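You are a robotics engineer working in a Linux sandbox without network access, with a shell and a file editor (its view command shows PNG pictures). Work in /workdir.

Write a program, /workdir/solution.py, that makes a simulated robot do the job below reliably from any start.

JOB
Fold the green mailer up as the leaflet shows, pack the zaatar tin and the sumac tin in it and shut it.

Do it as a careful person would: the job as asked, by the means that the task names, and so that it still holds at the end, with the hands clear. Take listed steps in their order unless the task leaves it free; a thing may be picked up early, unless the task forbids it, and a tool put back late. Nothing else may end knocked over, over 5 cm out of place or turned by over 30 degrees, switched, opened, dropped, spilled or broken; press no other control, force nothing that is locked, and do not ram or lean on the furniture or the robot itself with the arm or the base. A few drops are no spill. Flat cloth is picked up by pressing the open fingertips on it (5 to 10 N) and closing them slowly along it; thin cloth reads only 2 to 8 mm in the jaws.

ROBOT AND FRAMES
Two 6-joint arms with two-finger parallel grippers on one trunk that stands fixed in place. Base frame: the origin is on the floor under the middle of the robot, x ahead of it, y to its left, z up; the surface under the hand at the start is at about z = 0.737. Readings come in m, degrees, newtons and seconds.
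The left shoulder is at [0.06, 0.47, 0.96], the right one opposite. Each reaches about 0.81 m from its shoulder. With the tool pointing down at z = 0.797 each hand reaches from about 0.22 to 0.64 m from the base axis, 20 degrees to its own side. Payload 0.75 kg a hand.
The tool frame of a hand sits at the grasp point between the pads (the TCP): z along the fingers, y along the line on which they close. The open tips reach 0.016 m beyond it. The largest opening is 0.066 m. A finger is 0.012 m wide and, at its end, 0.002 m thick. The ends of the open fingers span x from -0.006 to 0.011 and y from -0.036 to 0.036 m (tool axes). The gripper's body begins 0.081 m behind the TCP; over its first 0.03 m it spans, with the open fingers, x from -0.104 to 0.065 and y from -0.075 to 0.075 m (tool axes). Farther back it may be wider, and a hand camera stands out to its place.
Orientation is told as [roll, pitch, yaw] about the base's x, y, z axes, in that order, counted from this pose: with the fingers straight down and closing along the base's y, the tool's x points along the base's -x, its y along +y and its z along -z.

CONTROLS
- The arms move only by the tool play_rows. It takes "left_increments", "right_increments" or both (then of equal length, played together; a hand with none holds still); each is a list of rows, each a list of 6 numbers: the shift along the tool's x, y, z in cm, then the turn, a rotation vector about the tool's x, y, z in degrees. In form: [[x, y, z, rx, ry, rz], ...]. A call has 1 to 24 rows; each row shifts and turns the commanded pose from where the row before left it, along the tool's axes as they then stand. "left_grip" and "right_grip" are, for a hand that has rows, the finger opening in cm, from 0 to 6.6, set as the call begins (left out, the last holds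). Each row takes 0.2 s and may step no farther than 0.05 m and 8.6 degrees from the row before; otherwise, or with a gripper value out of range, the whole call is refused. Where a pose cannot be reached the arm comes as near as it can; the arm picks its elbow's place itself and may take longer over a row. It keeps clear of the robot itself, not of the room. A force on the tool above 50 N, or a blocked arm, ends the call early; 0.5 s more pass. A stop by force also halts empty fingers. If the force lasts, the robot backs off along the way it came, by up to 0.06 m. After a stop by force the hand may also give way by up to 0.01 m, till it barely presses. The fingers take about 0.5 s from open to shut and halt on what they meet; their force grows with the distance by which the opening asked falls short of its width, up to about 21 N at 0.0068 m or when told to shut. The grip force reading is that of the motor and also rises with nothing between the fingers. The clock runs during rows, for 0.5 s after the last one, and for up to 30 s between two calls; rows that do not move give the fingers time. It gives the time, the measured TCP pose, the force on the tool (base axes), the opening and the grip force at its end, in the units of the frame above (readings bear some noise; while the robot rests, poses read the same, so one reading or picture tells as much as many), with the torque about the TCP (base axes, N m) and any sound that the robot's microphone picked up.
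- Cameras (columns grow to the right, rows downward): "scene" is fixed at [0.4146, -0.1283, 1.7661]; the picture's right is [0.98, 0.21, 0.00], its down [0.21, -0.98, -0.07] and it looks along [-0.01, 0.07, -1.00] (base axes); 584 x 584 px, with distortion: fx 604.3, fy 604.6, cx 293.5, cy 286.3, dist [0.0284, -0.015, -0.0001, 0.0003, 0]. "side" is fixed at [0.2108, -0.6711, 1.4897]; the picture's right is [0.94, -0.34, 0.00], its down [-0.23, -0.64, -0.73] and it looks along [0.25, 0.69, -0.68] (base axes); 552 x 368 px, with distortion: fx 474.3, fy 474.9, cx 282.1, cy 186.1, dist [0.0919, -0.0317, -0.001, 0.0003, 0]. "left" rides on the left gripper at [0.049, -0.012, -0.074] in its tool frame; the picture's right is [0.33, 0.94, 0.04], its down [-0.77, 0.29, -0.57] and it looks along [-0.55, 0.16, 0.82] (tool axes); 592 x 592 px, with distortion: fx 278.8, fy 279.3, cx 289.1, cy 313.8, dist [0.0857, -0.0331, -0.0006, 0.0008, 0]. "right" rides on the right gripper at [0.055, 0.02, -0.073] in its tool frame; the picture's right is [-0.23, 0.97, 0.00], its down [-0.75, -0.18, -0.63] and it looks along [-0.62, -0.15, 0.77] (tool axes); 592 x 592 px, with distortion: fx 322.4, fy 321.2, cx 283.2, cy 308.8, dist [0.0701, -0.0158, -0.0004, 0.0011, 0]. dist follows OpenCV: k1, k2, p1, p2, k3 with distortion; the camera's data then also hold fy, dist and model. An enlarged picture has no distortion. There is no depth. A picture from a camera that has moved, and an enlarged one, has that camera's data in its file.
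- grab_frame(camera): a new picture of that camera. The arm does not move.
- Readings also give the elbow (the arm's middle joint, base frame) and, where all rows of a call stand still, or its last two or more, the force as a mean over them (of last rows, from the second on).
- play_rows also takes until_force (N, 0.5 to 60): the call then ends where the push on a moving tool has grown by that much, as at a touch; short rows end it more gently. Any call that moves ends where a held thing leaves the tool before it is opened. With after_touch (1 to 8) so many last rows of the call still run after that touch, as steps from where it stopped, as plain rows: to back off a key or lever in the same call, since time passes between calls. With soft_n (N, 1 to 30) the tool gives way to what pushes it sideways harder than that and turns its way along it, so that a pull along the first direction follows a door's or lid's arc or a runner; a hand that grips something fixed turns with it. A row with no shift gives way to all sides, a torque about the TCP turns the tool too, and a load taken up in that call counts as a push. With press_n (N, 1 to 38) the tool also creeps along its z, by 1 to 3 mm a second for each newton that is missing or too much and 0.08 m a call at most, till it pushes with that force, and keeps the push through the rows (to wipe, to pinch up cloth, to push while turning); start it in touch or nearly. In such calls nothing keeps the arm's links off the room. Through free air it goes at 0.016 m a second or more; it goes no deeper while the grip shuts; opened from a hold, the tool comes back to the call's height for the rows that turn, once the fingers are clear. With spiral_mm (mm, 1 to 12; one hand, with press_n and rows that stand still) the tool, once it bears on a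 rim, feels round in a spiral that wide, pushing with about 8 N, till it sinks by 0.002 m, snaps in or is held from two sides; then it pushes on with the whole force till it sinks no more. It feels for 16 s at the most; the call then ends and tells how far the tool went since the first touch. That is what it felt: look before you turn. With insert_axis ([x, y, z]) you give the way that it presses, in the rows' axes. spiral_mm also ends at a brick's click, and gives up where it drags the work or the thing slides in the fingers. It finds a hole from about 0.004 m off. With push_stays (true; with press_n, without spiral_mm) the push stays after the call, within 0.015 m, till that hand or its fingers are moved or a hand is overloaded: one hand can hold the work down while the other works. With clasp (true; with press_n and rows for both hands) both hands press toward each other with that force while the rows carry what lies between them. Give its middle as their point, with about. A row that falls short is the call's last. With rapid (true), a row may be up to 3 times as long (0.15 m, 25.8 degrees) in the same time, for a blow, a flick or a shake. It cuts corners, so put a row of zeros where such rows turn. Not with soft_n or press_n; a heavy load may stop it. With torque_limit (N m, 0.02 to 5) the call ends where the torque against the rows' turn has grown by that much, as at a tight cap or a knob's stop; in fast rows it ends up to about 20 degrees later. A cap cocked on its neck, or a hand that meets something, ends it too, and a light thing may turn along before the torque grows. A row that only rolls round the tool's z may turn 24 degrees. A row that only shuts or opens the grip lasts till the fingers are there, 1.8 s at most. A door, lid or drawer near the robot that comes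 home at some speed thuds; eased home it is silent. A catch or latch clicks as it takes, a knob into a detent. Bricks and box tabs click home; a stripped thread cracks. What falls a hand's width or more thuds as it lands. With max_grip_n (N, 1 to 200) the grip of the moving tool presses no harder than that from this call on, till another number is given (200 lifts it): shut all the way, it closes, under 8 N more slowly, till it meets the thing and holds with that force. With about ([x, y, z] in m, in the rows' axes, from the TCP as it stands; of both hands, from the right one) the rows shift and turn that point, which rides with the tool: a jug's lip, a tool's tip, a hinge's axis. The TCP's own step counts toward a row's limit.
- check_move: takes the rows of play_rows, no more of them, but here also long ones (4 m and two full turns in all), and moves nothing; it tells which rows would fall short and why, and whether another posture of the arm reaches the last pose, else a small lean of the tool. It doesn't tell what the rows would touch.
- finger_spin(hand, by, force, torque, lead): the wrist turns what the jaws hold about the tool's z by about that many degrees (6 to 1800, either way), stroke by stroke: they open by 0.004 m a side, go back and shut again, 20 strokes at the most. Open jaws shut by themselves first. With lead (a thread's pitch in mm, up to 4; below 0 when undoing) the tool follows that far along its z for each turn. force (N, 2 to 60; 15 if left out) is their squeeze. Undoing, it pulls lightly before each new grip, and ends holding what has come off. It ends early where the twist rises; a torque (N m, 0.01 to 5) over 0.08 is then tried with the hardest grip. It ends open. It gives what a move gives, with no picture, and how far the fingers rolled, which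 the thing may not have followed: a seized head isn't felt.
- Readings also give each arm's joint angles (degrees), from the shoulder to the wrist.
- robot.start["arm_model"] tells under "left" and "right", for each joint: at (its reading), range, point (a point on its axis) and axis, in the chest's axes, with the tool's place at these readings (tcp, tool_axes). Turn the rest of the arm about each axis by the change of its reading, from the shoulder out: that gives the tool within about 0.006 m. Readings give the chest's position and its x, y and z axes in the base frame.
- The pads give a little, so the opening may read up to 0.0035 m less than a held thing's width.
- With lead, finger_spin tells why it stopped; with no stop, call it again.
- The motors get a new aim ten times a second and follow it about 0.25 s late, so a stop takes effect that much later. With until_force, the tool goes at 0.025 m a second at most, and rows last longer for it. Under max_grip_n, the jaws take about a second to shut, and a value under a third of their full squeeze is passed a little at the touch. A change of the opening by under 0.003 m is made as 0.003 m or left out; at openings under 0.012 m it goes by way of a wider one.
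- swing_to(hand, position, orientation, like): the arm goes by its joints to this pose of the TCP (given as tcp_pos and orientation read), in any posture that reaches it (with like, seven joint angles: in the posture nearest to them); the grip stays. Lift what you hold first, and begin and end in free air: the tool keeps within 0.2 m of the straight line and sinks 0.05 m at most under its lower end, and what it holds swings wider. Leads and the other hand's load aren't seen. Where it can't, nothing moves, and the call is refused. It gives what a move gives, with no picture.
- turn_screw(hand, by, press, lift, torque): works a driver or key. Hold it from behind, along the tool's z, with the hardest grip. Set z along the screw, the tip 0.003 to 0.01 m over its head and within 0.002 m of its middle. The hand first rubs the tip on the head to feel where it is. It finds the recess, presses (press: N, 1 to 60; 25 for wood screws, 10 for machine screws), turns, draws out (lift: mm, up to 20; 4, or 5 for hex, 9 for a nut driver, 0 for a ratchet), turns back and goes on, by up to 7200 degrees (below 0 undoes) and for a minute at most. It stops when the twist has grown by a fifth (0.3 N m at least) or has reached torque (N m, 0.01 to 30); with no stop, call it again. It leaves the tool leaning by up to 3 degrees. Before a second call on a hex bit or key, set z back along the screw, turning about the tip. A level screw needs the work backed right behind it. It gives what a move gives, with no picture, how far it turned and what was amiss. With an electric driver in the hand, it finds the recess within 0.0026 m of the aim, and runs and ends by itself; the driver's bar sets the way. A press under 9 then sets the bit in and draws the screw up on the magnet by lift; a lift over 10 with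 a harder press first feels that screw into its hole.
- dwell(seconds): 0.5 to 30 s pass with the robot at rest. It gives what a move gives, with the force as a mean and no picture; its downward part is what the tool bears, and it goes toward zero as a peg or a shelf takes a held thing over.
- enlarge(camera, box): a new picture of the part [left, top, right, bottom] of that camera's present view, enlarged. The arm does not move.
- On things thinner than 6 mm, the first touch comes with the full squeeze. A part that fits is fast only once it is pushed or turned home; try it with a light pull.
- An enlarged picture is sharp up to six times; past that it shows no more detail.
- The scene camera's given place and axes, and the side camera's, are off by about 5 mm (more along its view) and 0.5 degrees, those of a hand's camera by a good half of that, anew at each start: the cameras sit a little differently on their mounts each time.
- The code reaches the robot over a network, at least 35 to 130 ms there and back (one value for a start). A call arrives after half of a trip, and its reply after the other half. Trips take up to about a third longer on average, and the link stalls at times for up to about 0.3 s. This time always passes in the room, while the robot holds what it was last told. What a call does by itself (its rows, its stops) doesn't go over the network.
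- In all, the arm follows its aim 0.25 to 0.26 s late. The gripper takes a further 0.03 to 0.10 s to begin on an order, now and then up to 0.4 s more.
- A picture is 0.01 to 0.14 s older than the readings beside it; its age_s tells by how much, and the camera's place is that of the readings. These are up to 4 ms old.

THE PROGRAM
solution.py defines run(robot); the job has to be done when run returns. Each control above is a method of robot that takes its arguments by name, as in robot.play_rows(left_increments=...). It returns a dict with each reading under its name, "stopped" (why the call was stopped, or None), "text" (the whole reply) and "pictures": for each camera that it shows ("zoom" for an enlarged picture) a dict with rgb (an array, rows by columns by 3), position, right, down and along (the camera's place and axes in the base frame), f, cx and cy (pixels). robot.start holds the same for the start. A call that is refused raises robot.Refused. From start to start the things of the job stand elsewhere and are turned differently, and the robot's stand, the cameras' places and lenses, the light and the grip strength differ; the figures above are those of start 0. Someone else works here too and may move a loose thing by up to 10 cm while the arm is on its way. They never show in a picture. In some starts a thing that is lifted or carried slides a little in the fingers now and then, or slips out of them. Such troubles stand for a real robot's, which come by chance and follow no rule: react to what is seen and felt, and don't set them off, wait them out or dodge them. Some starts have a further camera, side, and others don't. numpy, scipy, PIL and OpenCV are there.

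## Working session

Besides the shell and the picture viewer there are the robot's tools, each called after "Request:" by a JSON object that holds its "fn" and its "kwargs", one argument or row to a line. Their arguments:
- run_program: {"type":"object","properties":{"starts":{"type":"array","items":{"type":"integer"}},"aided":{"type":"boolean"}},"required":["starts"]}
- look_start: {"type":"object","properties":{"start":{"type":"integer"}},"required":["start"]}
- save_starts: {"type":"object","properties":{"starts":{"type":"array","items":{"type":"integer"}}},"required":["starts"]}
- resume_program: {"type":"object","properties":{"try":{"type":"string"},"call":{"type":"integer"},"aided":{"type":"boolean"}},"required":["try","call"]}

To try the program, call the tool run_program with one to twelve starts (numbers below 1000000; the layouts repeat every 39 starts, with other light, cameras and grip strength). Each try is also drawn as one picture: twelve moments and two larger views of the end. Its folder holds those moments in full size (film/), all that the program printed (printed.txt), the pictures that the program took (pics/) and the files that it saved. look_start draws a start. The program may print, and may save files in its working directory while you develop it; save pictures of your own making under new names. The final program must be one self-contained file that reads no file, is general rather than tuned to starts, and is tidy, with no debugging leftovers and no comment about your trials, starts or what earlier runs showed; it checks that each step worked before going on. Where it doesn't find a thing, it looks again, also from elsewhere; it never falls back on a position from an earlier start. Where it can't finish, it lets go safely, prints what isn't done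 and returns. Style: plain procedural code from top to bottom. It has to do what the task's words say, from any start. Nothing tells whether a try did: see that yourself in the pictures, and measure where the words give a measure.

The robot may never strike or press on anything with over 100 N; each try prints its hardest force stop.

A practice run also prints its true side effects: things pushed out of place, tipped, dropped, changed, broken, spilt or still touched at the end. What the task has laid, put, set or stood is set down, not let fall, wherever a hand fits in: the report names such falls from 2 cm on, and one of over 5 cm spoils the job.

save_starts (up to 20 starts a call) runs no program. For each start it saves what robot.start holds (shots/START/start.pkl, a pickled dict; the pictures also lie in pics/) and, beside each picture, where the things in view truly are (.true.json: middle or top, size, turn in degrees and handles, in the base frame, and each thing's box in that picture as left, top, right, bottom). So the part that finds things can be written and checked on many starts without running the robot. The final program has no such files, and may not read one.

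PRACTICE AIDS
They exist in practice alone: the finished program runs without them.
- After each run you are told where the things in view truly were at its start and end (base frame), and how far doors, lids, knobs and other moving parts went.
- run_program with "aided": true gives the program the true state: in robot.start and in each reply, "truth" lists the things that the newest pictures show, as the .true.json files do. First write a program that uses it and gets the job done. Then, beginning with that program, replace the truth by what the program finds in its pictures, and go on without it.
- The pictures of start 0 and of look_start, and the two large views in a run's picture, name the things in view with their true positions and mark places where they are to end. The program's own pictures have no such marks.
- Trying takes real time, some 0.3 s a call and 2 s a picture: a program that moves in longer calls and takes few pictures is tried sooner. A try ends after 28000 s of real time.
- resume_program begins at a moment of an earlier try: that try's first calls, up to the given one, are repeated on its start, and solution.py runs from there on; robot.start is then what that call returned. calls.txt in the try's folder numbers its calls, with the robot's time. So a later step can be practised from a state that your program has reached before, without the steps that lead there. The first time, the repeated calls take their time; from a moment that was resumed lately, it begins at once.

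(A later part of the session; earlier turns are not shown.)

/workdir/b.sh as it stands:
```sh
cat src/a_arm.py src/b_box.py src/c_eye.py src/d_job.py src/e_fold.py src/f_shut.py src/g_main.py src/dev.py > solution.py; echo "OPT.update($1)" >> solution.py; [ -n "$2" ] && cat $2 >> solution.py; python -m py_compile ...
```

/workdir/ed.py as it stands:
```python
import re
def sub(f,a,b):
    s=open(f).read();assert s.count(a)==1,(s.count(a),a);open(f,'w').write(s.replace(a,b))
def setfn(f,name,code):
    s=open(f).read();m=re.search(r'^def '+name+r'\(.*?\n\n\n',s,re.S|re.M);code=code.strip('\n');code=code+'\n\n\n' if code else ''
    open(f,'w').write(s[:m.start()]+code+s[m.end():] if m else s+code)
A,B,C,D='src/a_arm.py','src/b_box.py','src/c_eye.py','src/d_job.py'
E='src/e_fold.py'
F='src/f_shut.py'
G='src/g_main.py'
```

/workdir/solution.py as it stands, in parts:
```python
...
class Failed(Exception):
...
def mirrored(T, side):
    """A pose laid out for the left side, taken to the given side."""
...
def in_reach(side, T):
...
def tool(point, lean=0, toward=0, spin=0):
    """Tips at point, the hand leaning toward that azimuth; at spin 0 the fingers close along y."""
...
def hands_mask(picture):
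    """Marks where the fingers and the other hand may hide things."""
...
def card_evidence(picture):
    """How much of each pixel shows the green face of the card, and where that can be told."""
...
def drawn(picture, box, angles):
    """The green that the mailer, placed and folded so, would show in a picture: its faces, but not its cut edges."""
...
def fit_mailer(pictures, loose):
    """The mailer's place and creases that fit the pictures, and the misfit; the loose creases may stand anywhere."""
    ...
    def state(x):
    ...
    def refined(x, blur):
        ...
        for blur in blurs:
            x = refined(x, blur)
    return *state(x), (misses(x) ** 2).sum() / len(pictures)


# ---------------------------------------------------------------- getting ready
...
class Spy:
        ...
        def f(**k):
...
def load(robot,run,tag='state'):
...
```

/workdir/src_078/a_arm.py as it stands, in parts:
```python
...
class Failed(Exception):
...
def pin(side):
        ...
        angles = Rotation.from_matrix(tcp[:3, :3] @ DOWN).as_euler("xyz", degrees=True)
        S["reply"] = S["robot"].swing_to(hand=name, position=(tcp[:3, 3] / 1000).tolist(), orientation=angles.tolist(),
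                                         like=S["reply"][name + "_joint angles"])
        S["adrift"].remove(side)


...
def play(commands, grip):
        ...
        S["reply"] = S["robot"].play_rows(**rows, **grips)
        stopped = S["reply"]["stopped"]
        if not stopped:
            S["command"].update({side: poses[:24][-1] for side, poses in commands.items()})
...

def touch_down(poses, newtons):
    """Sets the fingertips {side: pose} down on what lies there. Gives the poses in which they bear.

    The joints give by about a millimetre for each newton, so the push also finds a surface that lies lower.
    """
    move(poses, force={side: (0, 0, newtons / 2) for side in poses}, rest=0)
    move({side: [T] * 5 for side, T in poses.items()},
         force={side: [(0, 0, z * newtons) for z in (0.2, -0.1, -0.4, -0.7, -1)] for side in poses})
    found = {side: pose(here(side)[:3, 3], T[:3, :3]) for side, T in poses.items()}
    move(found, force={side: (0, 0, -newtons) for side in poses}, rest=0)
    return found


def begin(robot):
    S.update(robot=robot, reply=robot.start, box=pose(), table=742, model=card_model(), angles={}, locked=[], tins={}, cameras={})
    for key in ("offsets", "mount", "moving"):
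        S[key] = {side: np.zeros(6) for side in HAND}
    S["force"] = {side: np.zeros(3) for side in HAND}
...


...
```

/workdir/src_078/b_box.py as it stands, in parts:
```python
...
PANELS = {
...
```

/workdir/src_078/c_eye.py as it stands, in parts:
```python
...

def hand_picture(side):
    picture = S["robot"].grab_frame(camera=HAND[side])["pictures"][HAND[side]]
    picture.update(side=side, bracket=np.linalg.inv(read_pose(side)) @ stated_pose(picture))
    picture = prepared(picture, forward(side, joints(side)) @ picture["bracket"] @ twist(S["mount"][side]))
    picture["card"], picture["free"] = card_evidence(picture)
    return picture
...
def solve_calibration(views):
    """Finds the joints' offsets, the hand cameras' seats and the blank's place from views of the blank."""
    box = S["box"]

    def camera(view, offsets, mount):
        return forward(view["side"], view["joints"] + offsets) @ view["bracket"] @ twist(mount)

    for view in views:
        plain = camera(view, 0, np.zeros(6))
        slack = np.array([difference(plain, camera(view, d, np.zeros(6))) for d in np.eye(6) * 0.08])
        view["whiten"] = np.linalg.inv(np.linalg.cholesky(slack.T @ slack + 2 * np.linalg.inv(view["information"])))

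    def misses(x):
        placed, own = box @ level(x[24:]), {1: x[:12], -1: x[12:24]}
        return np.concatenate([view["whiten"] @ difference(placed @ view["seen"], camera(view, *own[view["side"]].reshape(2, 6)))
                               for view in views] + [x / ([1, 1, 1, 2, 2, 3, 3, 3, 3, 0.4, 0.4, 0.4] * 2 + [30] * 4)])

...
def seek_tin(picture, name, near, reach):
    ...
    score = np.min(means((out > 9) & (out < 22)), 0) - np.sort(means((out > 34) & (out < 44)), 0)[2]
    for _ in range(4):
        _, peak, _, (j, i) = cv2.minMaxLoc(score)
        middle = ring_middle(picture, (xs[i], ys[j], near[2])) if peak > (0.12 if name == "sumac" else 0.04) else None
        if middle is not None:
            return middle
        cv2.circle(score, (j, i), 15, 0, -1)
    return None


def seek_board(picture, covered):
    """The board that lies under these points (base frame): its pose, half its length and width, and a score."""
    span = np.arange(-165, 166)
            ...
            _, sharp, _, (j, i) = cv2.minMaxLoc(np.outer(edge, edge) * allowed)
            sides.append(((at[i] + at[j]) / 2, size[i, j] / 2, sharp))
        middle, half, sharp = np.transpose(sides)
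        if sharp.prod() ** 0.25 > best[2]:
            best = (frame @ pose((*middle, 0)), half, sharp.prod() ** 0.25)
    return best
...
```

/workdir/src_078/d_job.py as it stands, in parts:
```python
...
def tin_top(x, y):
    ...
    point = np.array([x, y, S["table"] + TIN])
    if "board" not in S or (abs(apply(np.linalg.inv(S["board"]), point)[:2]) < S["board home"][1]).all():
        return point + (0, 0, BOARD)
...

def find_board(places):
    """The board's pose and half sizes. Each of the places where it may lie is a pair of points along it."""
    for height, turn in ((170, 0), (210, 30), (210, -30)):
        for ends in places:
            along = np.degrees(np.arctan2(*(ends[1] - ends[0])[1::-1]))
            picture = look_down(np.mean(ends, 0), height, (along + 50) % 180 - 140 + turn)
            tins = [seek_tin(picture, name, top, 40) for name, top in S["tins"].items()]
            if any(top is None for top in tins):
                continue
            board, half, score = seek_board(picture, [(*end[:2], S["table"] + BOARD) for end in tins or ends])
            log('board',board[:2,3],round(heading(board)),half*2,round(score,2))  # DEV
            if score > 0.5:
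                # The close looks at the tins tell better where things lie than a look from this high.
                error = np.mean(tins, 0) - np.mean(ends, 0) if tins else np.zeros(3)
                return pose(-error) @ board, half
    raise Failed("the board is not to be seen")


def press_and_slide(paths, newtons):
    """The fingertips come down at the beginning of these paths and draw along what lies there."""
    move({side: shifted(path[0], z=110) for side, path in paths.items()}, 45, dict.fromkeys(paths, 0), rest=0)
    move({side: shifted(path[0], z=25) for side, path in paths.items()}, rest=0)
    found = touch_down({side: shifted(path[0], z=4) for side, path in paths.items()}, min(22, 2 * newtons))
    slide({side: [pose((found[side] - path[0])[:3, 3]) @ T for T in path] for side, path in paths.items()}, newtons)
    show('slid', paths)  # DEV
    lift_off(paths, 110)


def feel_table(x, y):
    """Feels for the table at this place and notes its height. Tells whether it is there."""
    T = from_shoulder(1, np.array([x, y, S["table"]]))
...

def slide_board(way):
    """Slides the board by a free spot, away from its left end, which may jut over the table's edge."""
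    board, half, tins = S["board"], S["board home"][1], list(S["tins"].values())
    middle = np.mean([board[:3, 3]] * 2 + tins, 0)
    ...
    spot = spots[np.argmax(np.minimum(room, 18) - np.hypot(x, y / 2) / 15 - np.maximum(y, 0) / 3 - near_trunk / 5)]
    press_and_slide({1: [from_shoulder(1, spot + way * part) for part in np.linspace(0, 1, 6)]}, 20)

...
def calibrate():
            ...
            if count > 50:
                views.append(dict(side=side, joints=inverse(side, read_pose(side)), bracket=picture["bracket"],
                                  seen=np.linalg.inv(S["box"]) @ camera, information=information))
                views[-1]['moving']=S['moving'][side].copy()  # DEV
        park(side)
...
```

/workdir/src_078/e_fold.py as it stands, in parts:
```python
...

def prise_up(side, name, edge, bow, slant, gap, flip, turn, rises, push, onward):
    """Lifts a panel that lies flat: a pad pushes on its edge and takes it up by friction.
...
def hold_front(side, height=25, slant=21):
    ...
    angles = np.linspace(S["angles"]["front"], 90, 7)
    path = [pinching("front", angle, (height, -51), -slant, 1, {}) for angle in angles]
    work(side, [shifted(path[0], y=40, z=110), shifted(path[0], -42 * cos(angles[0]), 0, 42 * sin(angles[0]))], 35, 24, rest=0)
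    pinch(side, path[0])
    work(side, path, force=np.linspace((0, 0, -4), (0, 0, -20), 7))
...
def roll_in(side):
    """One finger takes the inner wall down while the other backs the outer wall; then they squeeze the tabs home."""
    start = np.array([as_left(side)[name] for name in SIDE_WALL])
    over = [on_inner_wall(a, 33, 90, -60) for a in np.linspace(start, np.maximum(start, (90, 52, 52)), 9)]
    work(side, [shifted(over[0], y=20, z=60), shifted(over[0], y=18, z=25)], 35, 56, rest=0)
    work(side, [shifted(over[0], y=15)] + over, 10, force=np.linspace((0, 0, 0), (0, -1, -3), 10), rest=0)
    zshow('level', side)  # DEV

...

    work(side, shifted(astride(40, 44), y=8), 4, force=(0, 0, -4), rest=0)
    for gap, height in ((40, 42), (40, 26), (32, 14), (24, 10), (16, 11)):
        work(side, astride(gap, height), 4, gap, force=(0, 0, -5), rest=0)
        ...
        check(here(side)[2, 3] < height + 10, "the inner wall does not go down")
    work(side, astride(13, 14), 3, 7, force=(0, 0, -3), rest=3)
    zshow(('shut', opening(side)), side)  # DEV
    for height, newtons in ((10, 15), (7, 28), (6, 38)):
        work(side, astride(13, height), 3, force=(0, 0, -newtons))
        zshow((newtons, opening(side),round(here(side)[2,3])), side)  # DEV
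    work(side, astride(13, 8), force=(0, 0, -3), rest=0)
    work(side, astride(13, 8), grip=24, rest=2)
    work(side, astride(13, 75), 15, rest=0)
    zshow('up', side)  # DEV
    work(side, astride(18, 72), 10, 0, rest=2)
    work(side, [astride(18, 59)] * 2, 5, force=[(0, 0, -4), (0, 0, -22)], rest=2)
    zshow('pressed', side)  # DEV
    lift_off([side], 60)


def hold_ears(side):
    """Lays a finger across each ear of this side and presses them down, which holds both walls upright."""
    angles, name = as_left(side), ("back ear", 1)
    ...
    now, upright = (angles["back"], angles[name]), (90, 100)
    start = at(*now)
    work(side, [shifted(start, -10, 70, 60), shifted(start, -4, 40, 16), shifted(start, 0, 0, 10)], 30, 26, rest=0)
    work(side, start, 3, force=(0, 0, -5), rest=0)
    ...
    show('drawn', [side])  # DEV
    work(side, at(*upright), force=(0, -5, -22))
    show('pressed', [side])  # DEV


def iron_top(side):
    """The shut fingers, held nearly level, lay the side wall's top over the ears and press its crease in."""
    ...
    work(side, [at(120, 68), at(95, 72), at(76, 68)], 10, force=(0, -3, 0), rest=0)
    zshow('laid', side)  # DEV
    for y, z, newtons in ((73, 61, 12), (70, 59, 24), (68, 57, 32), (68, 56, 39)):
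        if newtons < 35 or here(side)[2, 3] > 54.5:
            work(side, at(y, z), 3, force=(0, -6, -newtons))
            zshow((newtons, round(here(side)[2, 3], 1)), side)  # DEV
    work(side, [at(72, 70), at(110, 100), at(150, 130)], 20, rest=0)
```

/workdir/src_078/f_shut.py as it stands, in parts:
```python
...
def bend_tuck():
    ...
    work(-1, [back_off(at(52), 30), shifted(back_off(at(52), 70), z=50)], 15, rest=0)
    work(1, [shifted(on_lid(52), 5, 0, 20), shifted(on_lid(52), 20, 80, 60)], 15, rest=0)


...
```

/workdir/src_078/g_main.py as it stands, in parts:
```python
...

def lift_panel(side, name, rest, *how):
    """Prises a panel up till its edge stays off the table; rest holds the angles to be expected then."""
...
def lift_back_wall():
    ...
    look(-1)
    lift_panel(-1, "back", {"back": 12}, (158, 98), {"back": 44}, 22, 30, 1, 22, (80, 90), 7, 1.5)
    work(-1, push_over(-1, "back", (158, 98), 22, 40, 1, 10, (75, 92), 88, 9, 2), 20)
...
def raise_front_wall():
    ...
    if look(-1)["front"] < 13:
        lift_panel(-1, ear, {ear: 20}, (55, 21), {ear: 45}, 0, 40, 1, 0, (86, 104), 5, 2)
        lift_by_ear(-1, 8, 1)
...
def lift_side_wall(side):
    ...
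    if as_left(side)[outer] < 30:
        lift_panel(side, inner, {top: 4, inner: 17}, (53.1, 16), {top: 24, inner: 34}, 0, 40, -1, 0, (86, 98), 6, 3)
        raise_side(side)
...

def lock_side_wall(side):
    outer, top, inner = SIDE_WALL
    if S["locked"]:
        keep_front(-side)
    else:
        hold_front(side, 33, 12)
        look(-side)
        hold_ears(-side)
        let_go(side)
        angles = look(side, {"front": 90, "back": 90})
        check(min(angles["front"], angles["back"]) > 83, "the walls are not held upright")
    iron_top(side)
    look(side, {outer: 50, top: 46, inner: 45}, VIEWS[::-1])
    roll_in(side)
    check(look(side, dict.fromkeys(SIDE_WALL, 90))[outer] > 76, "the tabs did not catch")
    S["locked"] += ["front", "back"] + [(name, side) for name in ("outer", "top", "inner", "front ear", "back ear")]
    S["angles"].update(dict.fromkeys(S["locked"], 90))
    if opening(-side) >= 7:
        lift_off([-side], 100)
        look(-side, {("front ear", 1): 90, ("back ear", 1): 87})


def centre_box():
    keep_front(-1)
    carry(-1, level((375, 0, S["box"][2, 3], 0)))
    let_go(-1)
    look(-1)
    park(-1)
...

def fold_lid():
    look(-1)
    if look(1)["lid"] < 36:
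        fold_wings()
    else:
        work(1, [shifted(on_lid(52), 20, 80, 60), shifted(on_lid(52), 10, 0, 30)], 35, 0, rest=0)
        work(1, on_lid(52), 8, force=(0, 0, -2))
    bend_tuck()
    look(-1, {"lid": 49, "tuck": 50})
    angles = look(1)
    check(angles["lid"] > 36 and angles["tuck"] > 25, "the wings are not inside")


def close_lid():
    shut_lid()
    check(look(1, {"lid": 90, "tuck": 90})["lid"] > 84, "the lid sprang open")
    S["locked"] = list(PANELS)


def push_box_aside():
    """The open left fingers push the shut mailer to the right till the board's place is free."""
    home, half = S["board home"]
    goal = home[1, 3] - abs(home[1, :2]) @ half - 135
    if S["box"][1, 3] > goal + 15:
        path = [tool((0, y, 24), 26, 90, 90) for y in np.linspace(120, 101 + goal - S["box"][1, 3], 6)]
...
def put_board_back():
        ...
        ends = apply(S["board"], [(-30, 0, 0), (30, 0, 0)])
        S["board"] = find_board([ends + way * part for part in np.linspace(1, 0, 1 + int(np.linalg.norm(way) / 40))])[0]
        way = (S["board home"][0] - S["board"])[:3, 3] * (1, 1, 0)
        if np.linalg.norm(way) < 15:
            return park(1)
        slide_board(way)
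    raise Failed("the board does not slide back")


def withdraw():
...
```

```bash
cd /workdir && cat > tmp/e.py <<'EOF'
from ed import *
setfn(A,'touch_down','''
def touch_down(poses, newtons):
    """Sets the fingertips {side: pose} down on what lies there. Gives the poses in which they bear.

    The joints give by up to a millimetre for each newton, so the push also finds a surface that lies lower.
    """
    move(poses, force={side: (0, 0, newtons / 2) for side in poses}, rest=0)
    move({side: [T] * 5 for side, T in poses.items()},
         force={side: [(0, 0, z * newtons) for z in (0.2, -0.1, -0.4, -0.7, -1)] for side in poses})
    for _ in range(5):
        found = {side: pose(here(side)[:3, 3], T[:3, :3]) for side, T in poses.items()}
        move(found, force={side: (0, 0, -newtons) for side in poses}, rest=0)
        if max((found[side] - here(side))[2, 3] for side in poses) < 1.2:
            break
        log('sinks', [(found[side] - here(side))[2, 3].round(1) for side in poses])  # DEV
    return found
''')
sub(A,'''        S["reply"] = S["robot"].swing_to(hand=name, position=(tcp[:3, 3] / 1000).tolist(), orientation=angles.tolist(),
                                         like=S["reply"][name + "_joint angles"])
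        S["adrift"].remove(side)
''','''        with suppress(S["robot"].Refused):
            S["reply"] = S["robot"].swing_to(hand=name, position=(tcp[:3, 3] / 1000).tolist(), orientation=angles.tolist(),
                                             like=S["reply"][name + "_joint angles"])
            S["adrift"].remove(side)
''')
sub(A,'import re\n','import re\nfrom contextlib import suppress\n')
sub(A,'''        stopped = S["reply"]["stopped"]
''','''        S["clicks"] += str(S["reply"].get("heard")).count("click")
        stopped = S["reply"]["stopped"]
''')
sub(A,'''table=742, model=card_model(), angles={}, locked=[], tins={}, cameras={})
''','''table=742, model=card_model())
    S.update(angles={}, locked=[], tins={}, cameras={}, clicks=0)
''')
# the board
sub(C,'''def hand_picture(side):
    picture = S["robot"].grab_frame(camera=HAND[side])["pictures"][HAND[side]]
    picture.update(side=side, bracket=np.linalg.inv(read_pose(side)) @ stated_pose(picture))
    picture = prepared(picture, forward(side, joints(side)) @ picture["bracket"] @ twist(S["mount"][side]))
''','''def camera_pose(stance, trueing=None):
    """Where a hand's camera was, by the joints' offsets and the camera's seat as given or as known by now."""
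    side, readings, bracket = stance
    offsets, mount = (S["offsets"][side], S["mount"][side]) if trueing is None else trueing
    return forward(side, readings + offsets) @ bracket @ twist(mount)


def hand_picture(side):
    picture = S["robot"].grab_frame(camera=HAND[side])["pictures"][HAND[side]]
    stance = side, inverse(side, read_pose(side)), np.linalg.inv(read_pose(side)) @ stated_pose(picture)
    picture = prepared(dict(picture, side=side, stance=stance), camera_pose(stance))
''')
sub(C,'''    box = S["box"]

    def camera(view, offsets, mount):
        return forward(view["side"], view["joints"] + offsets) @ view["bracket"] @ twist(mount)

    for view in views:
        plain = camera(view, 0, np.zeros(6))
        slack = np.array([difference(plain, camera(view, d, np.zeros(6))) for d in np.eye(6) * 0.08])
''','''    box = S["box"]
    for view in views:
        plain = camera_pose(view["stance"], np.zeros((2, 6)))
        slack = np.array([difference(plain, camera_pose(view["stance"], (d, np.zeros(6)))) for d in np.eye(6) * 0.08])
''')
sub(C,'''        placed, own = box @ level(x[24:]), {1: x[:12], -1: x[12:24]}
        return np.concatenate([view["whiten"] @ difference(placed @ view["seen"], camera(view, *own[view["side"]].reshape(2, 6)))
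''','''        placed, own = box @ level(x[24:]), dict(zip(HAND, x[:24].reshape(2, 2, 6)))
        return np.concatenate([view["whiten"] @ difference(placed @ view["seen"], camera_pose(view["stance"], own[view["side"]]))
''')
sub(D,'''                views.append(dict(side=side, joints=inverse(side, read_pose(side)), bracket=picture["bracket"],
                                  seen=np.linalg.inv(S["box"]) @ camera, information=information))
''','''                views.append(dict(side=side, stance=picture["stance"], seen=np.linalg.inv(S["box"]) @ camera, information=information))
''')
sub(D,'''[:2]) < S["board home"][1]).all():''','''[:2]) < S["board size"] / 2).all():''')
setfn(D,'find_board','''
def find_board(places):
    """Notes the board's pose and size. Each of the places where it may lie is a pair of points along it."""
    for height, turn in ((170, 0), (210, 30), (210, -30)):
        for ends in places:
            along = np.degrees(np.arctan2(*(ends[1] - ends[0])[1::-1]))
            picture = look_down(np.mean(ends, 0), height, (along + 50) % 180 - 140 + turn)
            tins = [seek_tin(picture, name, top, 40) for name, top in S["tins"].items()]
            if any(top is None for top in tins):
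                continue
            board, size, score = seek_board(picture, [(*end[:2], S["table"] + BOARD) for end in tins or ends])
            log('board',board[:2,3],round(heading(board)),size,round(score,2))  # DEV
            if score > 0.5:
                S.setdefault("first sight", (picture["stance"], np.linalg.inv(picture["pose"]) @ board))
                # The close looks at the tins tell better where things lie than a look from this high.
                error = np.mean(tins, 0) - np.mean(ends, 0) if tins else np.zeros(3)
                S["board"], S["board size"] = pose(-error) @ board, size
                return
    raise Failed("the board is not to be seen")


def board_home():
    """Where the board lay at first."""
    stance, seen = S["first sight"]
    return camera_pose(stance) @ seen


def right_edge(board):
    return board[1, 3] - abs(board[1, :2]) @ S["board size"] / 2
''')
sub(C,'its pose, half its length and width, and a score','its pose, its length and width, and a score')
sub(C,'size[i, j] / 2, sharp))\n        middle, half, sharp','size[i, j], sharp))\n        middle, size, sharp')
sub(C,'pose((*middle, 0)), half, sharp','pose((*middle, 0)), size, sharp')
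sub(D,'def slide_board(way):','def slide_board(way, turn=0):')
sub(D,'''Slides the board by a free spot,''','''Slides and turns the board by a free spot,''')
sub(D,'S["board"], S["board home"][1], list','S["board"], S["board size"] / 2, list')
sub(D,'''    press_and_slide({1: [from_shoulder(1, spot + way * part) for part in np.linspace(0, 1, 6)]}, 20)''',
'''    spin = np.degrees(np.arctan2(*(spot + way / 2 - shoulder(1))[1::-1])) - turn / 2
    press_and_slide({1: [from_shoulder(1, spot + way * part, 8, spin + turn * part) for part in np.linspace(0, 1, 6)]}, 20)''')
sub(D,'''    for _ in range(4):
        tins = np.array([find_tin(name) for name in TINS])
        board, half = find_board([tins])
        S["board"], middle = board, (board[:3, 3] + tins.mean(0)) / 2
        way = np.array([np.clip(middle[0], 330, 430) - middle[0], limit + 10 - board[1, 3] + abs(board[1, :2]) @ half, 0])
        while "board home" not in S and way[1] > 100 and not feel_table(*(middle + way + (0, 50, 0))[:2]):
            limit, way[1] = limit - 25, way[1] - 25
        S.setdefault("board home", (board, half))
''','''    for slides in range(4):
        tins = np.array([find_tin(name) for name in TINS])
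        find_board([tins])
        middle = (S["board"][:3, 3] + tins.mean(0)) / 2
        way = np.array([np.clip(middle[0], 330, 430) - middle[0], limit + 10 - right_edge(S["board"]), 0])
        while not slides and way[1] > 100 and not feel_table(*(middle + way + (0, 50, 0))[:2]):
            limit, way[1] = limit - 25, way[1] - 25
''')
sub(G,'''    home, half = S["board home"]
    goal = home[1, 3] - abs(home[1, :2]) @ half - 135
''','''    goal = right_edge(board_home()) - 135
''')
sub(G,'''        S["board"] = find_board([ends + way * part for part in np.linspace(1, 0, 1 + int(np.linalg.norm(way) / 40))])[0]
        way = (S["board home"][0] - S["board"])[:3, 3] * (1, 1, 0)
        if np.linalg.norm(way) < 15:
            return park(1)
        slide_board(way)
''','''        find_board([ends + way * part for part in np.linspace(1, 0, 1 + int(np.linalg.norm(way) / 40))])
        way = (board_home() - S["board"])[:3, 3] * (1, 1, 0)
        turn = (heading(board_home()) - heading(S["board"]) + 90) % 180 - 90
        log('home',way,round(turn))  # DEV
        if np.linalg.norm(way) < 20 and abs(turn) < 15:
            return park(1)
        slide_board(way, turn)
''')
# the front wall
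sub(E,'''    path = [pinching("front", angle, (height, -51), -slant, 1, {}) for angle in angles]
    work(side, [shifted(path[0], y=40, z=110), shifted(path[0], -42 * cos(angles[0]), 0, 42 * sin(angles[0]))], 35, 24, rest=0)
''','''    path = [pad(crease("front", {}), angle, (height, -51, 0), max(angle, 80), -slant, 0) for angle in angles]
    gap = np.interp(angles[0], (45, 85), (62, 24))
    work(side, [shifted(path[0], y=40, z=110), shifted(path[0], -42 * cos(max(angles[0], 80)), 0, 42)], 35, gap, rest=0)
''')
# the side walls
sub(E,'''    """One finger takes the inner wall down while the other backs the outer wall; then they squeeze the tabs home."""
    start = np.array([as_left(side)[name] for name in SIDE_WALL])
''','''    """One finger takes the inner wall down while the other backs the outer wall; then they squeeze the tabs home.

    Tells whether the two walls have come together.
    """
    start = np.minimum([as_left(side)[name] for name in SIDE_WALL], (90, 55, 62))
''')
sub(E,'''    work(side, shifted(astride(40, 44), y=8), 4, force=(0, 0, -4), rest=0)
''','''    def rocking(height, angle):
        return [astride(13, height) @ pose(axes=rot("y", a)) for a in (0, angle, -angle, 0)]

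    work(side, shifted(astride(40, 44), y=8), 4, force=(0, 0, -4), rest=0)
''')
sub(E,'''    work(side, astride(13, 14), 3, 7, force=(0, 0, -3), rest=3)
    zshow(('shut', opening(side)), side)  # DEV
    for height, newtons in ((10, 15), (7, 28), (6, 38)):
        work(side, astride(13, height), 3, force=(0, 0, -newtons))
        zshow((newtons, opening(side),round(here(side)[2,3])), side)  # DEV
''','''    work(side, astride(13, 14), 3, 7, force=(0, 0, -3), rest=3)
    zshow(('shut', opening(side)), side)  # DEV
    for _ in range(3):
        if opening(side) > 11:
            work(side, astride(16, 9), 4, opening(side) + 4, force=(0, 0, -5), rest=2)
            work(side, rocking(13, 5), 3, 7, force=(0, 0, -3))
            zshow(('again', opening(side)), side)  # DEV
    for height, newtons, angle in ((10, 15, 0), (7, 28, 0), (7, 28, 6), (6, 35, 8)):
        if S["clicks"] < 2 and opening(side) < 13:
            work(side, rocking(height, angle), 3, force=(0, 0, -newtons), rest=0)
            zshow((newtons, angle, opening(side),round(here(side)[2,3])), side)  # DEV
    together = opening(side) < 11
''')
sub(E,'''    zshow('pressed', side)  # DEV
    lift_off([side], 60)
''','''    zshow('pressed', side)  # DEV
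    lift_off([side], 60)
    return together or S["clicks"] > 1
''')
sub(E,'''    """Lays a finger across each ear of this side and presses them down, which holds both walls upright."""''',
'''    """Lays a finger across each ear of this side and presses them down, which raises both walls.

    The back wall still leans a little, so that the side wall passes the wing. Gives the pose that holds it upright.
    """''')
sub(E,'''    start = at(*now)
''','''    start, tilt = at(*now), about(pose((-20, 0, 46)), 6)
''')
sub(E,'''    work(side, at(*upright), force=(0, -5, -22))
    show('pressed', [side])  # DEV
''','''    work(side, tilt @ at(*upright), force=(0, -5, -22))
    show('pressed', [side])  # DEV
    return at(*upright)
''')
sub(E,'def iron_top(side):','def iron_top(side, upright):')
sub(E,'''    zshow('laid', side)  # DEV
''','''    zshow('laid', side)  # DEV
    if upright is not None:
        work(-side, upright, force=(0, -2, -22))
        show('upright', [-side])  # DEV
''')
setfn(G,'lock_side_wall','''
def lock_side_wall(side):
    (outer, top, inner), upright = SIDE_WALL, None
    if S["locked"]:
        keep_front(-side)
    else:
        hold_front(side, 33, 12)
        look(-side)
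        upright = hold_ears(-side)
        let_go(side)
        angles = look(side, {"front": 90, "back": 85})
        check(min(angles["front"], angles["back"]) > 76, "the walls are not held upright")
    iron_top(side, upright)
    look(side, {outer: 50, top: 46, inner: 45}, VIEWS[::-1])
    S["clicks"], caught = 0, False
    for _ in range(3):
        if not caught:
            together = roll_in(side)
            rest = (90, 90, 90) if S["clicks"] else (50, 50, 60)
            caught = look(side, dict(zip(SIDE_WALL, rest)), VIEWS[::-1])[outer] > 76 and together
    check(caught, "the tabs did not catch")
    S["locked"] += ["front", "back"] + [(name, side) for name in ("outer", "top", "inner", "front ear", "back ear")]
    S["angles"].update(dict.fromkeys(S["locked"], 90))
    if opening(-side) >= 7:
        lift_off([-side], 100)
        look(-side, {("front ear", 1): 90, ("back ear", 1): 87})
''')
# prising
setfn(G,'lift_panel','''
def lift_panel(side, name, rest, push, *how):
    """Prises a panel up, harder each time, till its edge stays off the table; rest holds the angles to be expected then."""
    for more in (0, 1, 2, 3, 2):
        if as_left(side)[name] < 0.55 * rest[name]:
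            prise_up(side, name, push + more, *how)
            look(side, rest)
    check(as_left(side)[name] >= 0.55 * rest[name], "the card does not come off the table")
''')
sub(E,'def prise_up(side, name, edge, bow, slant, gap, flip, turn, rises, push, onward):','def prise_up(side, name, push, onward, edge, bow, slant, gap, flip, turn, rises):')
sub(G,'{"back": 12}, (158, 98), {"back": 44}, 22, 30, 1, 22, (80, 90), 7, 1.5)','{"back": 12}, 7, 1.5, (158, 98), {"back": 44}, 22, 30, 1, 22, (80, 90))')
sub(G,'{ear: 20}, (55, 21), {ear: 45}, 0, 40, 1, 0, (86, 104), 5, 2)','{ear: 20}, 5, 2, (55, 21), {ear: 45}, 0, 40, 1, 0, (86, 104))')
sub(G,'{top: 4, inner: 17}, (53.1, 16), {top: 24, inner: 34}, 0, 40, -1, 0, (86, 98), 6, 3)','{top: 4, inner: 17}, 6.5, 3, (53.1, 16), {top: 24, inner: 34}, 0, 40, -1, 0, (86, 98))')
# the lid
sub(F,'''    work(1, [shifted(on_lid(52), 5, 0, 20), shifted(on_lid(52), 20, 80, 60)], 15, rest=0)
''','''

def press_lid():
    """The left fingertips press the lid so low that the wings' friction keeps it half shut, and leave it."""
    work(1, [on_lid(lid) for lid in (58, 64, 70, 76)], 8, force=(0, 0, -8))
    zshow('deep', 1)  # DEV
    work(1, [on_lid(lid) for lid in (70, 64, 58, 52)], 8, force=(0, 0, -2), rest=0)
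    work(1, [shifted(on_lid(52), 5, 0, 20), shifted(on_lid(52), 20, 80, 60)], 15, rest=0)
''')
setfn(G,'fold_lid','''
def fold_lid():
    look(-1)
    lid = look(1)["lid"]
    if lid < 36:
        fold_wings()
    else:
        work(1, [shifted(on_lid(lid), 20, 80, 60), shifted(on_lid(lid), 10, 0, 30)], 35, 0, rest=0)
        work(1, [on_lid(lid), on_lid(52)], 8, force=(0, 0, -2))
    bend_tuck()
    press_lid()
    look(1, {"lid": 58, "tuck": 50})
    angles = look(-1, {"lid": 58, "tuck": 50})
    check(angles["lid"] > 42 and angles["tuck"] > 25, "the lid does not stay half shut")
''')
setfn(G,'close_lid','''
def close_lid():
    if S["angles"]["lid"] <= 42:
        fold_lid()
    if S["angles"]["lid"] <= 80:
        shut_lid()
    angles = look(-1, {"lid": 90, "tuck": 90}, VIEWS[::-1])
    check(angles["lid"] > 80 and min(angles["wing", 1], angles["wing", -1]) > 70, "the lid sprang open")
    S["locked"] = list(PANELS)
''')
EOF
PYTHONPATH=. python tmp/e.py && sh b.sh "stop=3,set=dict(zs=2)" && grep -n "board home\|\"bracket\"\|\"joints\"" src/[a-g]_*.py; for s in 24 33 0 30; do echo == $s; awk '/saved s14 /{p=1} p' runs/078_start$s/log.txt | grep -E '^L|^down|^backed|^FAIL' | cut -c1-130 | head -9; done
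```

```text
== 24
L51 ERR[-2.2 -2.7 -0.2]t0 [-2, 11, -2] 1545
L52 [0, -4, 1] 1159
down Le[-1,-1,-5]F[1,-3,6]  lid=70
L53 lid=56 wingL=88 wingR=91/88 ERR[ 1.3 -2.7 -1.2]t0 [3, -2, -2] 1222
L54 lid=43 tuck=90/50 wingR=90/86 1388
L55 tuck=92/50 wingR=90/86 [1, -3, 0] 286
backed Le[-2,-2,1]F[-6,9,0] Re[1,0,0]F[9,5,-6] box[0,-4,-3,2,0] lid=42 tuck=53 wingL=86 wingR=86
L56 lid=83/91 tuck=90 ERR[-0.1  3.1  0.3]t0 [0, -5, -2] 55
FAIL t 1213.4 the lid sprang open close_lid:1545
== 33
L38 innerL=90/86 topR=90/86 [-2, 9, -1] 507
L39 topL=90/93 innerL=90/86 topR=90/86 innerR=90/93 [-1, -3, 0] 1024
down Le[1,2,-2]F[3,-2,5] box[3,-4,-2,-1,0] back=91 lid=70
L40 lid=57 topL=90/93 innerL=90/86 wingL=88 topR=90/86 wingR=88 [1, -3, -1] 32
L41 lid=59/56 tuck=50 topL=90/93 innerL=90/86 topR=90/86 innerR=90/93 40
L42 topL=90/93 innerL=90/86 topR=90/86 innerR=90/93 ERR[1.4 4.  0.8]t0 [0, -5, -1] 807
backed Le[-1,-1,1]F[-1,8,-1] Re[1,0,0]F[9,6,-5] box[2,4,-2,1,0] tuck=51
L43 lid=90 tuck=90 innerL=90/86 topR=90/86 innerR=90/93 ERR[2.1 6.3 0.6]t0 [-4, -2, -1] 533
L44 topR=90/86 innerR=90/93 [0, 1, 3] 328
== 0
L40 [-2, 7, -1] 209
L41 [1, -3, 0] 1441
down Le[0,3,-3]F[3,-2,7]  lid=70
L42 lid=56 wingL=88 wingR=90 ERR[ 2.7 -1.5 -1.1]t0 [1, -3, -1] 39
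L43 lid=54/51 tuck=50 ERR[ 2.6 -2.3 -0.6]t0 67
L44 ERR[1.8 2.8 1.2]t0 [1, -5, -2] 1203
backed Le[-1,0,1]F[-4,8,1] Re[0,0,0]F[10,6,-5] box[2,4,2,2,0] lid=50 tuck=51
L45 lid=90 tuck=90 ERR[1.6 5.2 0.2]t0 [-6, -2, -1] 990
L46 399
== 30
L41 [-2, 10, -2] 330
L42 innerR=90/87 [1, -4, 1] 1065
down Le[-2,0,-3]F[1,-3,6] box[-1,1,-2,0,0] lid=69
L43 lid=51/48 wingL=88 wingR=91/88 ERR[ 3.1 -2.4 -1.3]t0 64
L44 lid=52/48 tuck=50 innerR=90/87 wingR=91/88 ERR[ 2.7 -2.5 -1. ]t0 71
L45 innerR=90/87 wingR=91/88 ERR[2.8 1.3 0. ]t0 [0, -4, -1] 1464
backed Le[0,-2,2]F[-3,7,0] Re[2,0,-2]F[10,5,-5] box[-2,7,-2,2,0] lid=33 tuck=50 wingL=82 wingR=82
L46 lid=13/23 tuck=105/87 wingL=92/51 innerR=90/87 wingR=88/57 ERR[ 4.   2.8 -1.1]t0 [34, 1, -15] 2502
L47 lid=23 tuck=89 wingL=88/51 innerR=90/87 wingR=91/57 [3, 3, 0] 2313
```

```bash
cd /workdir && cat tmp/lk.py; cat > tmp/v1.py <<'EOF'
import sys,pickle
exec(open('solution.py').read())
S['model']=card_model()
out=[]
for a in sys.argv[1:]:
    r,n=a.split(':');d=pickle.load(open(f'runs/{r}/look{int(n):02d}.pkl','rb'))
    S['box']=d['box'];here=lambda g:d['hands'][g];opening=lambda g:d['gaps'][g]
    q=d['pics'][-1];p=prepared(q,q['pose']);card,free=card_evidence(p)
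    A={**d['angles'],**d['true']}
    g=drawn(p,d['box'],A)
    m=np.dstack([card*free,np.clip(g,0,1)*free,~free*.5])*255
    out.append(cv2.resize(np.vstack([np.nan_to_num(p['smooth']),m])[...,::-1],None,fx=.6,fy=.6))
cv2.imwrite('tmp/m.png',np.hstack(out))
EOF
python tmp/v1.py 078_start24:54 078_start24:56 078_start30:45 078_start5:44
```

```text
exec(open('src/dry.py').read())
import glob
def lk(run,n):
    d=pickle.load(open(glob.glob(f'runs/{run}*/look{n:02d}.pkl')[0],'rb'));d['pics']=[prepared(p,p['pose']) for p in d['pics']];return d
def over(p,box,ang,lines=1):
    im=np.ascontiguousarray(p['rgb'][...,::-1])
    if lines:
        for n in PANELS: cv2.polylines(im,[(project(p,apply(box,corners(n,ang)))*16).clip(-5e4,5e4).round().astype('i')],1,(0,0,255),1,cv2.LINE_AA,4)
    return im[ WARN:0@0.449] global loadsave.cpp:1063 imwrite_ Unsupported depth image for selected encoder is fallbacked to CV_8U.
```

View /workdir/tmp/m.png

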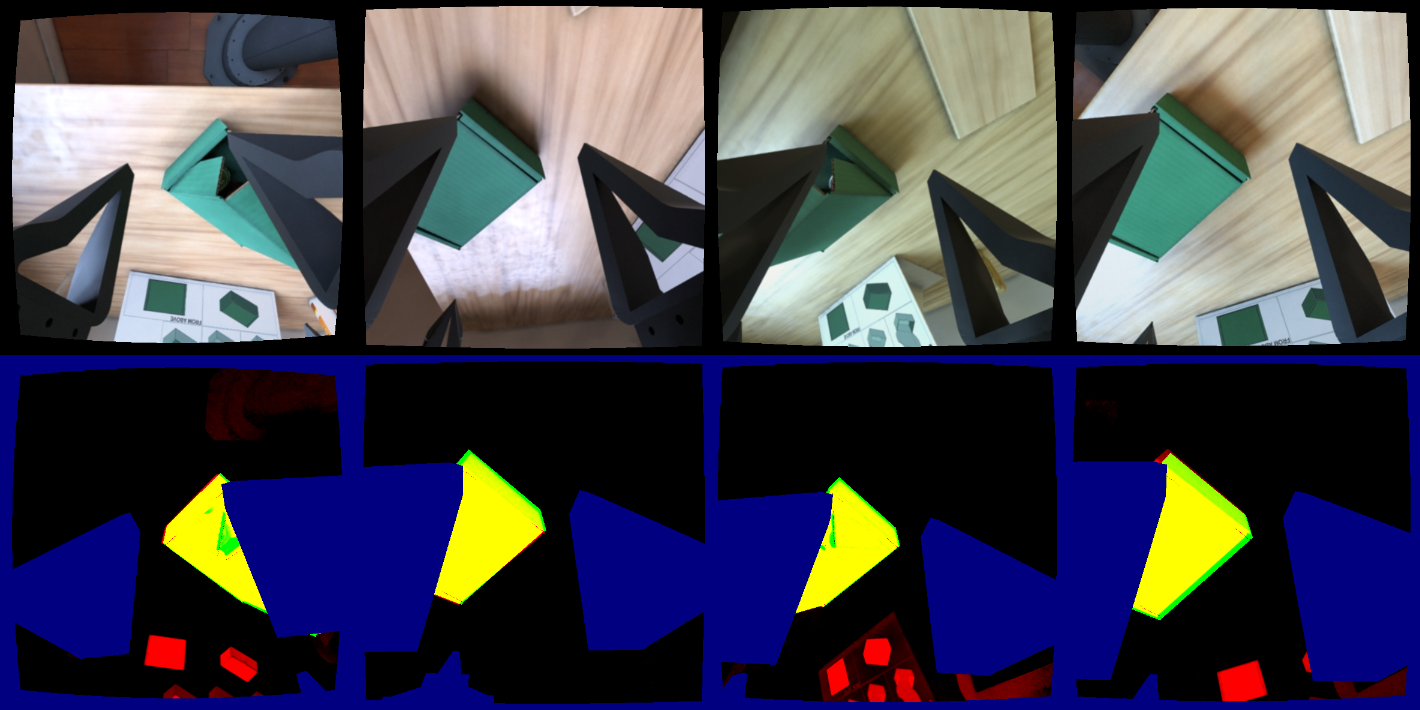

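```bash
cd /workdir && cat > tmp/v2.py <<'EOF'
import sys,pickle,itertools
exec(open('solution.py').read())
S['model']=card_model()
D={-1:pickle.load(open('runs/078_start24/look54.pkl','rb')),1:pickle.load(open('runs/078_start30/look45.pkl','rb'))}
A0={n:90 for n in list(PANELS)[1:]}
def score(T,g,img=False):
    d=D[g];q=d['pics'][-1];br=np.linalg.inv(d['box']@d['hands'][g])@q['pose']
    S['box']=d['box'];H={g:mirrored(T,g),-g:mirrored(T,-g)}
    global here,opening
    here=lambda s:H[s];opening=lambda s:66
    if not all(in_reach(g,shifted(S['box']@H[g],x)) for x in(-15,15)): return None
    p=dict(q,pose=S['box']@H[g]@br);free=hands_mask(p)==0
    def im(**k):
        x=drawn(p,shifted(S['box'],k.pop('x',0),k.pop('y',0))@level((0,0,0,k.pop('h',0))),{**A0,**k})*free
        return cv2.pyrDown(cv2.pyrDown(x)).ravel()*2
    if img: return np.dstack([np.clip(drawn(p,S['box'],{**A0,'lid':56,'tuck':50}),0,1)*free]*2+[~free*.5])*255
    r=[]
    for lid,tuck in((56,50),(87,90)):
        b=dict(lid=lid,tuck=tuck,x=0,y=0,h=0)
        J=np.array([(im(**{**b,k:b[k]+2})-im(**{**b,k:b[k]-2}))/4 for k in b])
        r+=list(np.sqrt(np.diag(np.linalg.inv(J@J.T+np.diag([1/625,1/625,1/16,1/16,1/4]))))[:2])
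    return r[:3]
res=[]
for pt,lean,tw,sp in itertools.product([(-25,140,150),(-50,175,135),(-30,175,110),(-60,150,150),(-80,160,130),(-30,190,90)],(5,30,45,60),(90,130),(-90,-60,-35,0)):
    T=tool(pt,lean,tw,sp);r=[score(T,g) for g in HAND]
    if None not in r: res.append((np.max(r),pt,lean,tw,sp,np.round(r,2).tolist()))
res.sort(key=lambda r:r[0])
for r in res[:10]: print(r[1:])
for V in VIEWS: print([np.round(score(V,g),2).tolist() for g in HAND])
cv2.imwrite('tmp/m.png',cv2.resize(np.vstack([np.hstack([score(T,g,True) for T in [VIEWS[1]]+[tool(*r[1:5]) for r in res[:4]]]) for g in HAND]),None,fx=.4,fy=.4).astype('u1')[...,::-1])
EOF
time python tmp/v2.py
```

```text
((-30, 190, 90), 45, 90, 0, [[0.14, 0.37, 0.52], [0.15, 0.38, 0.54]])
((-30, 175, 110), 30, 90, 0, [[0.15, 0.37, 0.55], [0.17, 0.45, 0.57]])
((-30, 190, 90), 60, 90, 0, [[0.2, 0.56, 0.61], [0.22, 0.54, 0.64]])
((-30, 175, 110), 45, 90, 0, [[0.17, 0.45, 0.66], [0.18, 0.46, 0.67]])
((-30, 175, 110), 60, 90, 0, [[0.23, 0.57, 0.71], [0.24, 0.6, 0.76]])
((-30, 175, 110), 30, 130, 0, [[0.13, 0.21, 0.77], [0.14, 0.24, 0.75]])
((-25, 140, 150), 60, 90, -60, [[0.27, 0.67, 0.7], [0.28, 0.72, 0.77]])
((-30, 190, 90), 5, 130, -90, [[0.22, 0.58, 0.75], [0.24, 0.63, 0.79]])
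((-50, 175, 135), 30, 130, 0, [[0.2, 0.46, 0.8], [0.22, 0.51, 0.61]])
((-30, 175, 110), 60, 90, -35, [[0.27, 0.77, 0.71], [0.3, 0.81, 0.77]])
[[1.11, 25.0, 5.06], [1.33, 25.0, 5.92]]
[[0.28, 0.7, 0.86], [0.3, 0.84, 1.35]]
real	0m8.328s
user	0m8.296s
sys	0m0.199s
```

View /workdir/tmp/m.png

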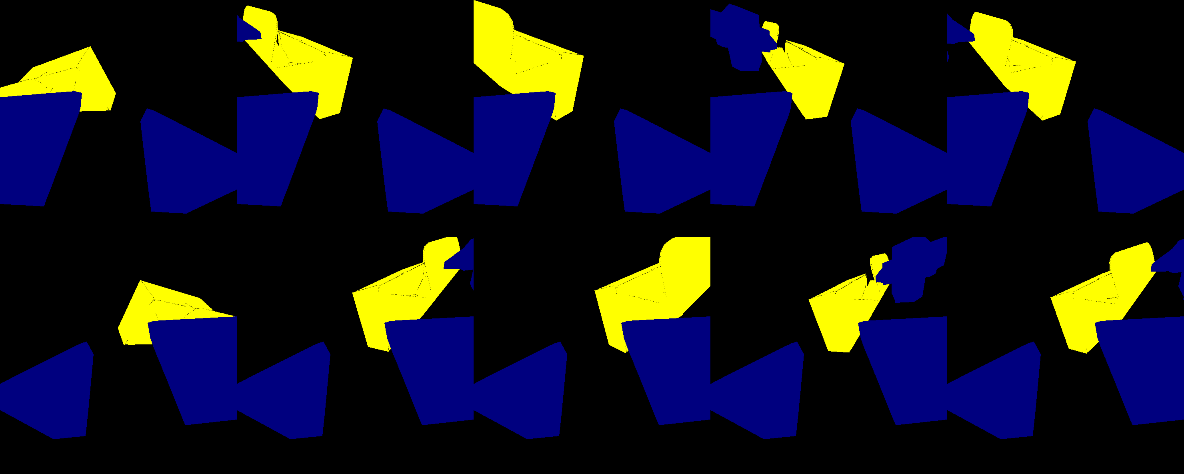

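```bash
cd /workdir && cat > tmp/e.py <<'EOF'
from ed import *
sub(C,'''            x = refined(x, blur)
    return *state(x)''','''            x = refined(x, blur)
    for picture in pictures:  # other green things, like the leaflet's drawings, are no misfit
        picture["free"] &= cv2.dilate(drawn(picture, *state(x)), np.ones((61, 61))) > 0
    return *state(x)''')
sub(G,'''    look(1, {"lid": 58, "tuck": 50})
    angles = look(-1, {"lid": 58, "tuck": 50})
''','''    for side in (-1, 1):
        angles = look(side, {"lid": 58, "tuck": 50}, VIEWS[::-1])
''')
sub(G,'''    angles = look(-1, {"lid": 90, "tuck": 90}, VIEWS[::-1])''','''    angles = look(1, {"lid": 90, "tuck": 90}, VIEWS[::-1])''')
EOF
PYTHONPATH=. python tmp/e.py && sh b.sh "stop=3,set=dict(zs=2)"; nproc; cat > tmp/v3.py <<'EOF'
import os;os.environ['OMP_NUM_THREADS']='1';os.environ['OPENBLAS_NUM_THREADS']='1'
import sys,pickle,glob
exec(open('solution.py').read())
S['model']=card_model()
def one(f):
    global here,opening
    d=pickle.load(open(f,'rb'));S['box']=d['box'];here=lambda g:d['hands'][g];opening=lambda g:d['gaps'][g]
    S['angles']=d['angles'];S['locked']=[k for k,v in d['angles'].items() if abs(v-90)<.3 and k not in d['tag'] and abs(d['angles'].get(('top',-1),0)-90)<1 and ('top',-1) not in d['tag']]
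    P=[prepared(q,q['pose']) for q in d['pics']]
    for p in P: p['card'],p['free']=card_evidence(p)
    b,a,e=fit_mailer(P,d['tag'])
    return f[9:-4],round(e),{short(k):(round(a[k]),round(v)) for k,v in d['true'].items() if abs(a[k]-v)>12}
from multiprocessing import Pool
R=Pool(int(sys.argv[2])).map(one,sorted(glob.glob(f'runs/{sys.argv[1]}*/look*.pkl')),1)
print(np.percentile([r[1] for r in R],[50,90,95,98]))
for r in R:
    if r[1]>500: print(*r)
EOF
time python tmp/v3.py 078 $(nproc) | cut -c1-200
```

```text
2
[ 120.   773.4 1120.6 1784.2]
start0/look06 523 {}
start0/look24 706 {}
start0/look27 897 {'bearL': (85, 100)}
start0/look32 906 {'topL': (6, 28), 'innerL': (29, 14)}
start0/look34 961 {}
start0/look41 993 {}
start13/look13 601 {}
start13/look14 545 {}
start13/look23 629 {}
start13/look26 656 {}
start13/look28 856 {'outerR': (90, 48), 'topR': (90, 52), 'innerR': (90, 56)}
start13/look29 873 {'wingL': (33, 0), 'outerR': (90, 36), 'topR': (90, 52), 'innerR': (90, 58)}
start13/look30 1328 {'wingL': (25, 0), 'outerR': (90, 36), 'topR': (90, 52), 'innerR': (90, 58), 'wingR': (67, 1)}
start13/look31 2048 {'lid': (-31, 1), 'outerR': (90, 36), 'topR': (90, 52), 'innerR': (90, 58), 'wingR': (45, 1)}
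start13/look32 2010 {'wingL': (16, 0), 'outerR': (90, 36), 'topR': (90, 52), 'innerR': (90, 58), 'wingR': (34, 1)}
start13/look33 1417 {'front': (90, 53), 'fearL': (76, 88), 'wingL': (58, 0), 'outerR': (90, 50), 'topR': (90, 47), 'innerR': (90, 60), 'wingR': (27, 1)}
start13/look34 2194 {'innerL': (-15, 0), 'wingL': (-43, 0), 'outerR': (90, 50), 'topR': (90, 47), 'innerR': (90, 60)}
start13/look35 739 {'fearL': (108, 88), 'outerR': (90, 50), 'topR': (90, 47), 'innerR': (90, 60), 'wingR': (78, 1)}
start13/look36 1458 {'fearL': (108, 88), 'wingL': (-19, 0), 'outerR': (90, 50), 'topR': (90, 47), 'innerR': (90, 60), 'wingR': (24, 1)}
start13/look37 1817 {'fearL': (107, 88), 'outerR': (90, 50), 'topR': (90, 47), 'innerR': (90, 60), 'wingR': (14, 1)}
start2/look23 632 {'topR': (7, 19)}
start22/look29 786 {'topL': (11, 25)}
start22/look31 723 {}
start24/look23 580 {}
start24/look39 2099 {'innerL': (55, 19), 'fearL': (67, 90)}
start24/look43 879 {}
start24/look45 771 {}
start24/look51 785 {}
start24/look52 1085 {}
start27/look22 987 {}
start27/look25 993 {}
start30/look23 650 {}
start30/look26 618 {'innerR': (41, 27)}
start30/look33 673 {}
start30/look35 674 {}
start30/look42 850 {}
start30/look46 1686 {'tuck': (105, 87), 'wingL': (92, 51), 'wingR': (88, 57)}
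start30/look47 1754 {'wingL': (89, 51), 'wingR': (109, 57)}
start30/look48 694 {'wingR': (91, 57)}
start30/look49 637 {}
start30/look50 1183 {'lid': (78, 13)}
start30/look51 2389 {}
start30/look52 1365 {}
start30/look53 714 {}
start30/look54 960 {}
start30/look55 965 {'lid': (39, 3)}
start30/look56 2642 {'lid': (38, 2), 'tuck': (17, 76)}
start30/look57 3613 {'lid': (89, 5)}
start33/look04 583 {}
start33/look22 630 {}
start33/look25 665 {}
start33/look30 1105 {}
start33/look32 992 {}
start33/look38 505 {}
start33/look39 1000 {}
start5/look04 582 {}
start5/look23 777 {}
start5/look26 624 {}
start5/look31 1330 {}
start5/look33 1253 {}
start5/look39 1199 {}
start5/look40 1419 {}
real	2m53.860s
user	5m39.590s
sys	0m0.960s
```

```bash
cd /workdir && sed -i "s/q=d\['pics'\]\[-1\]/q=d['pics'][int(k)]/; s/r,n=a.split/r,n,k=a.split/" tmp/v1.py && python tmp/v1.py 078_start5:31:0 078_start5:40:0 078_start33:30:0 078_start24:39:0 2>/dev/null
```

```text
(no output)
```

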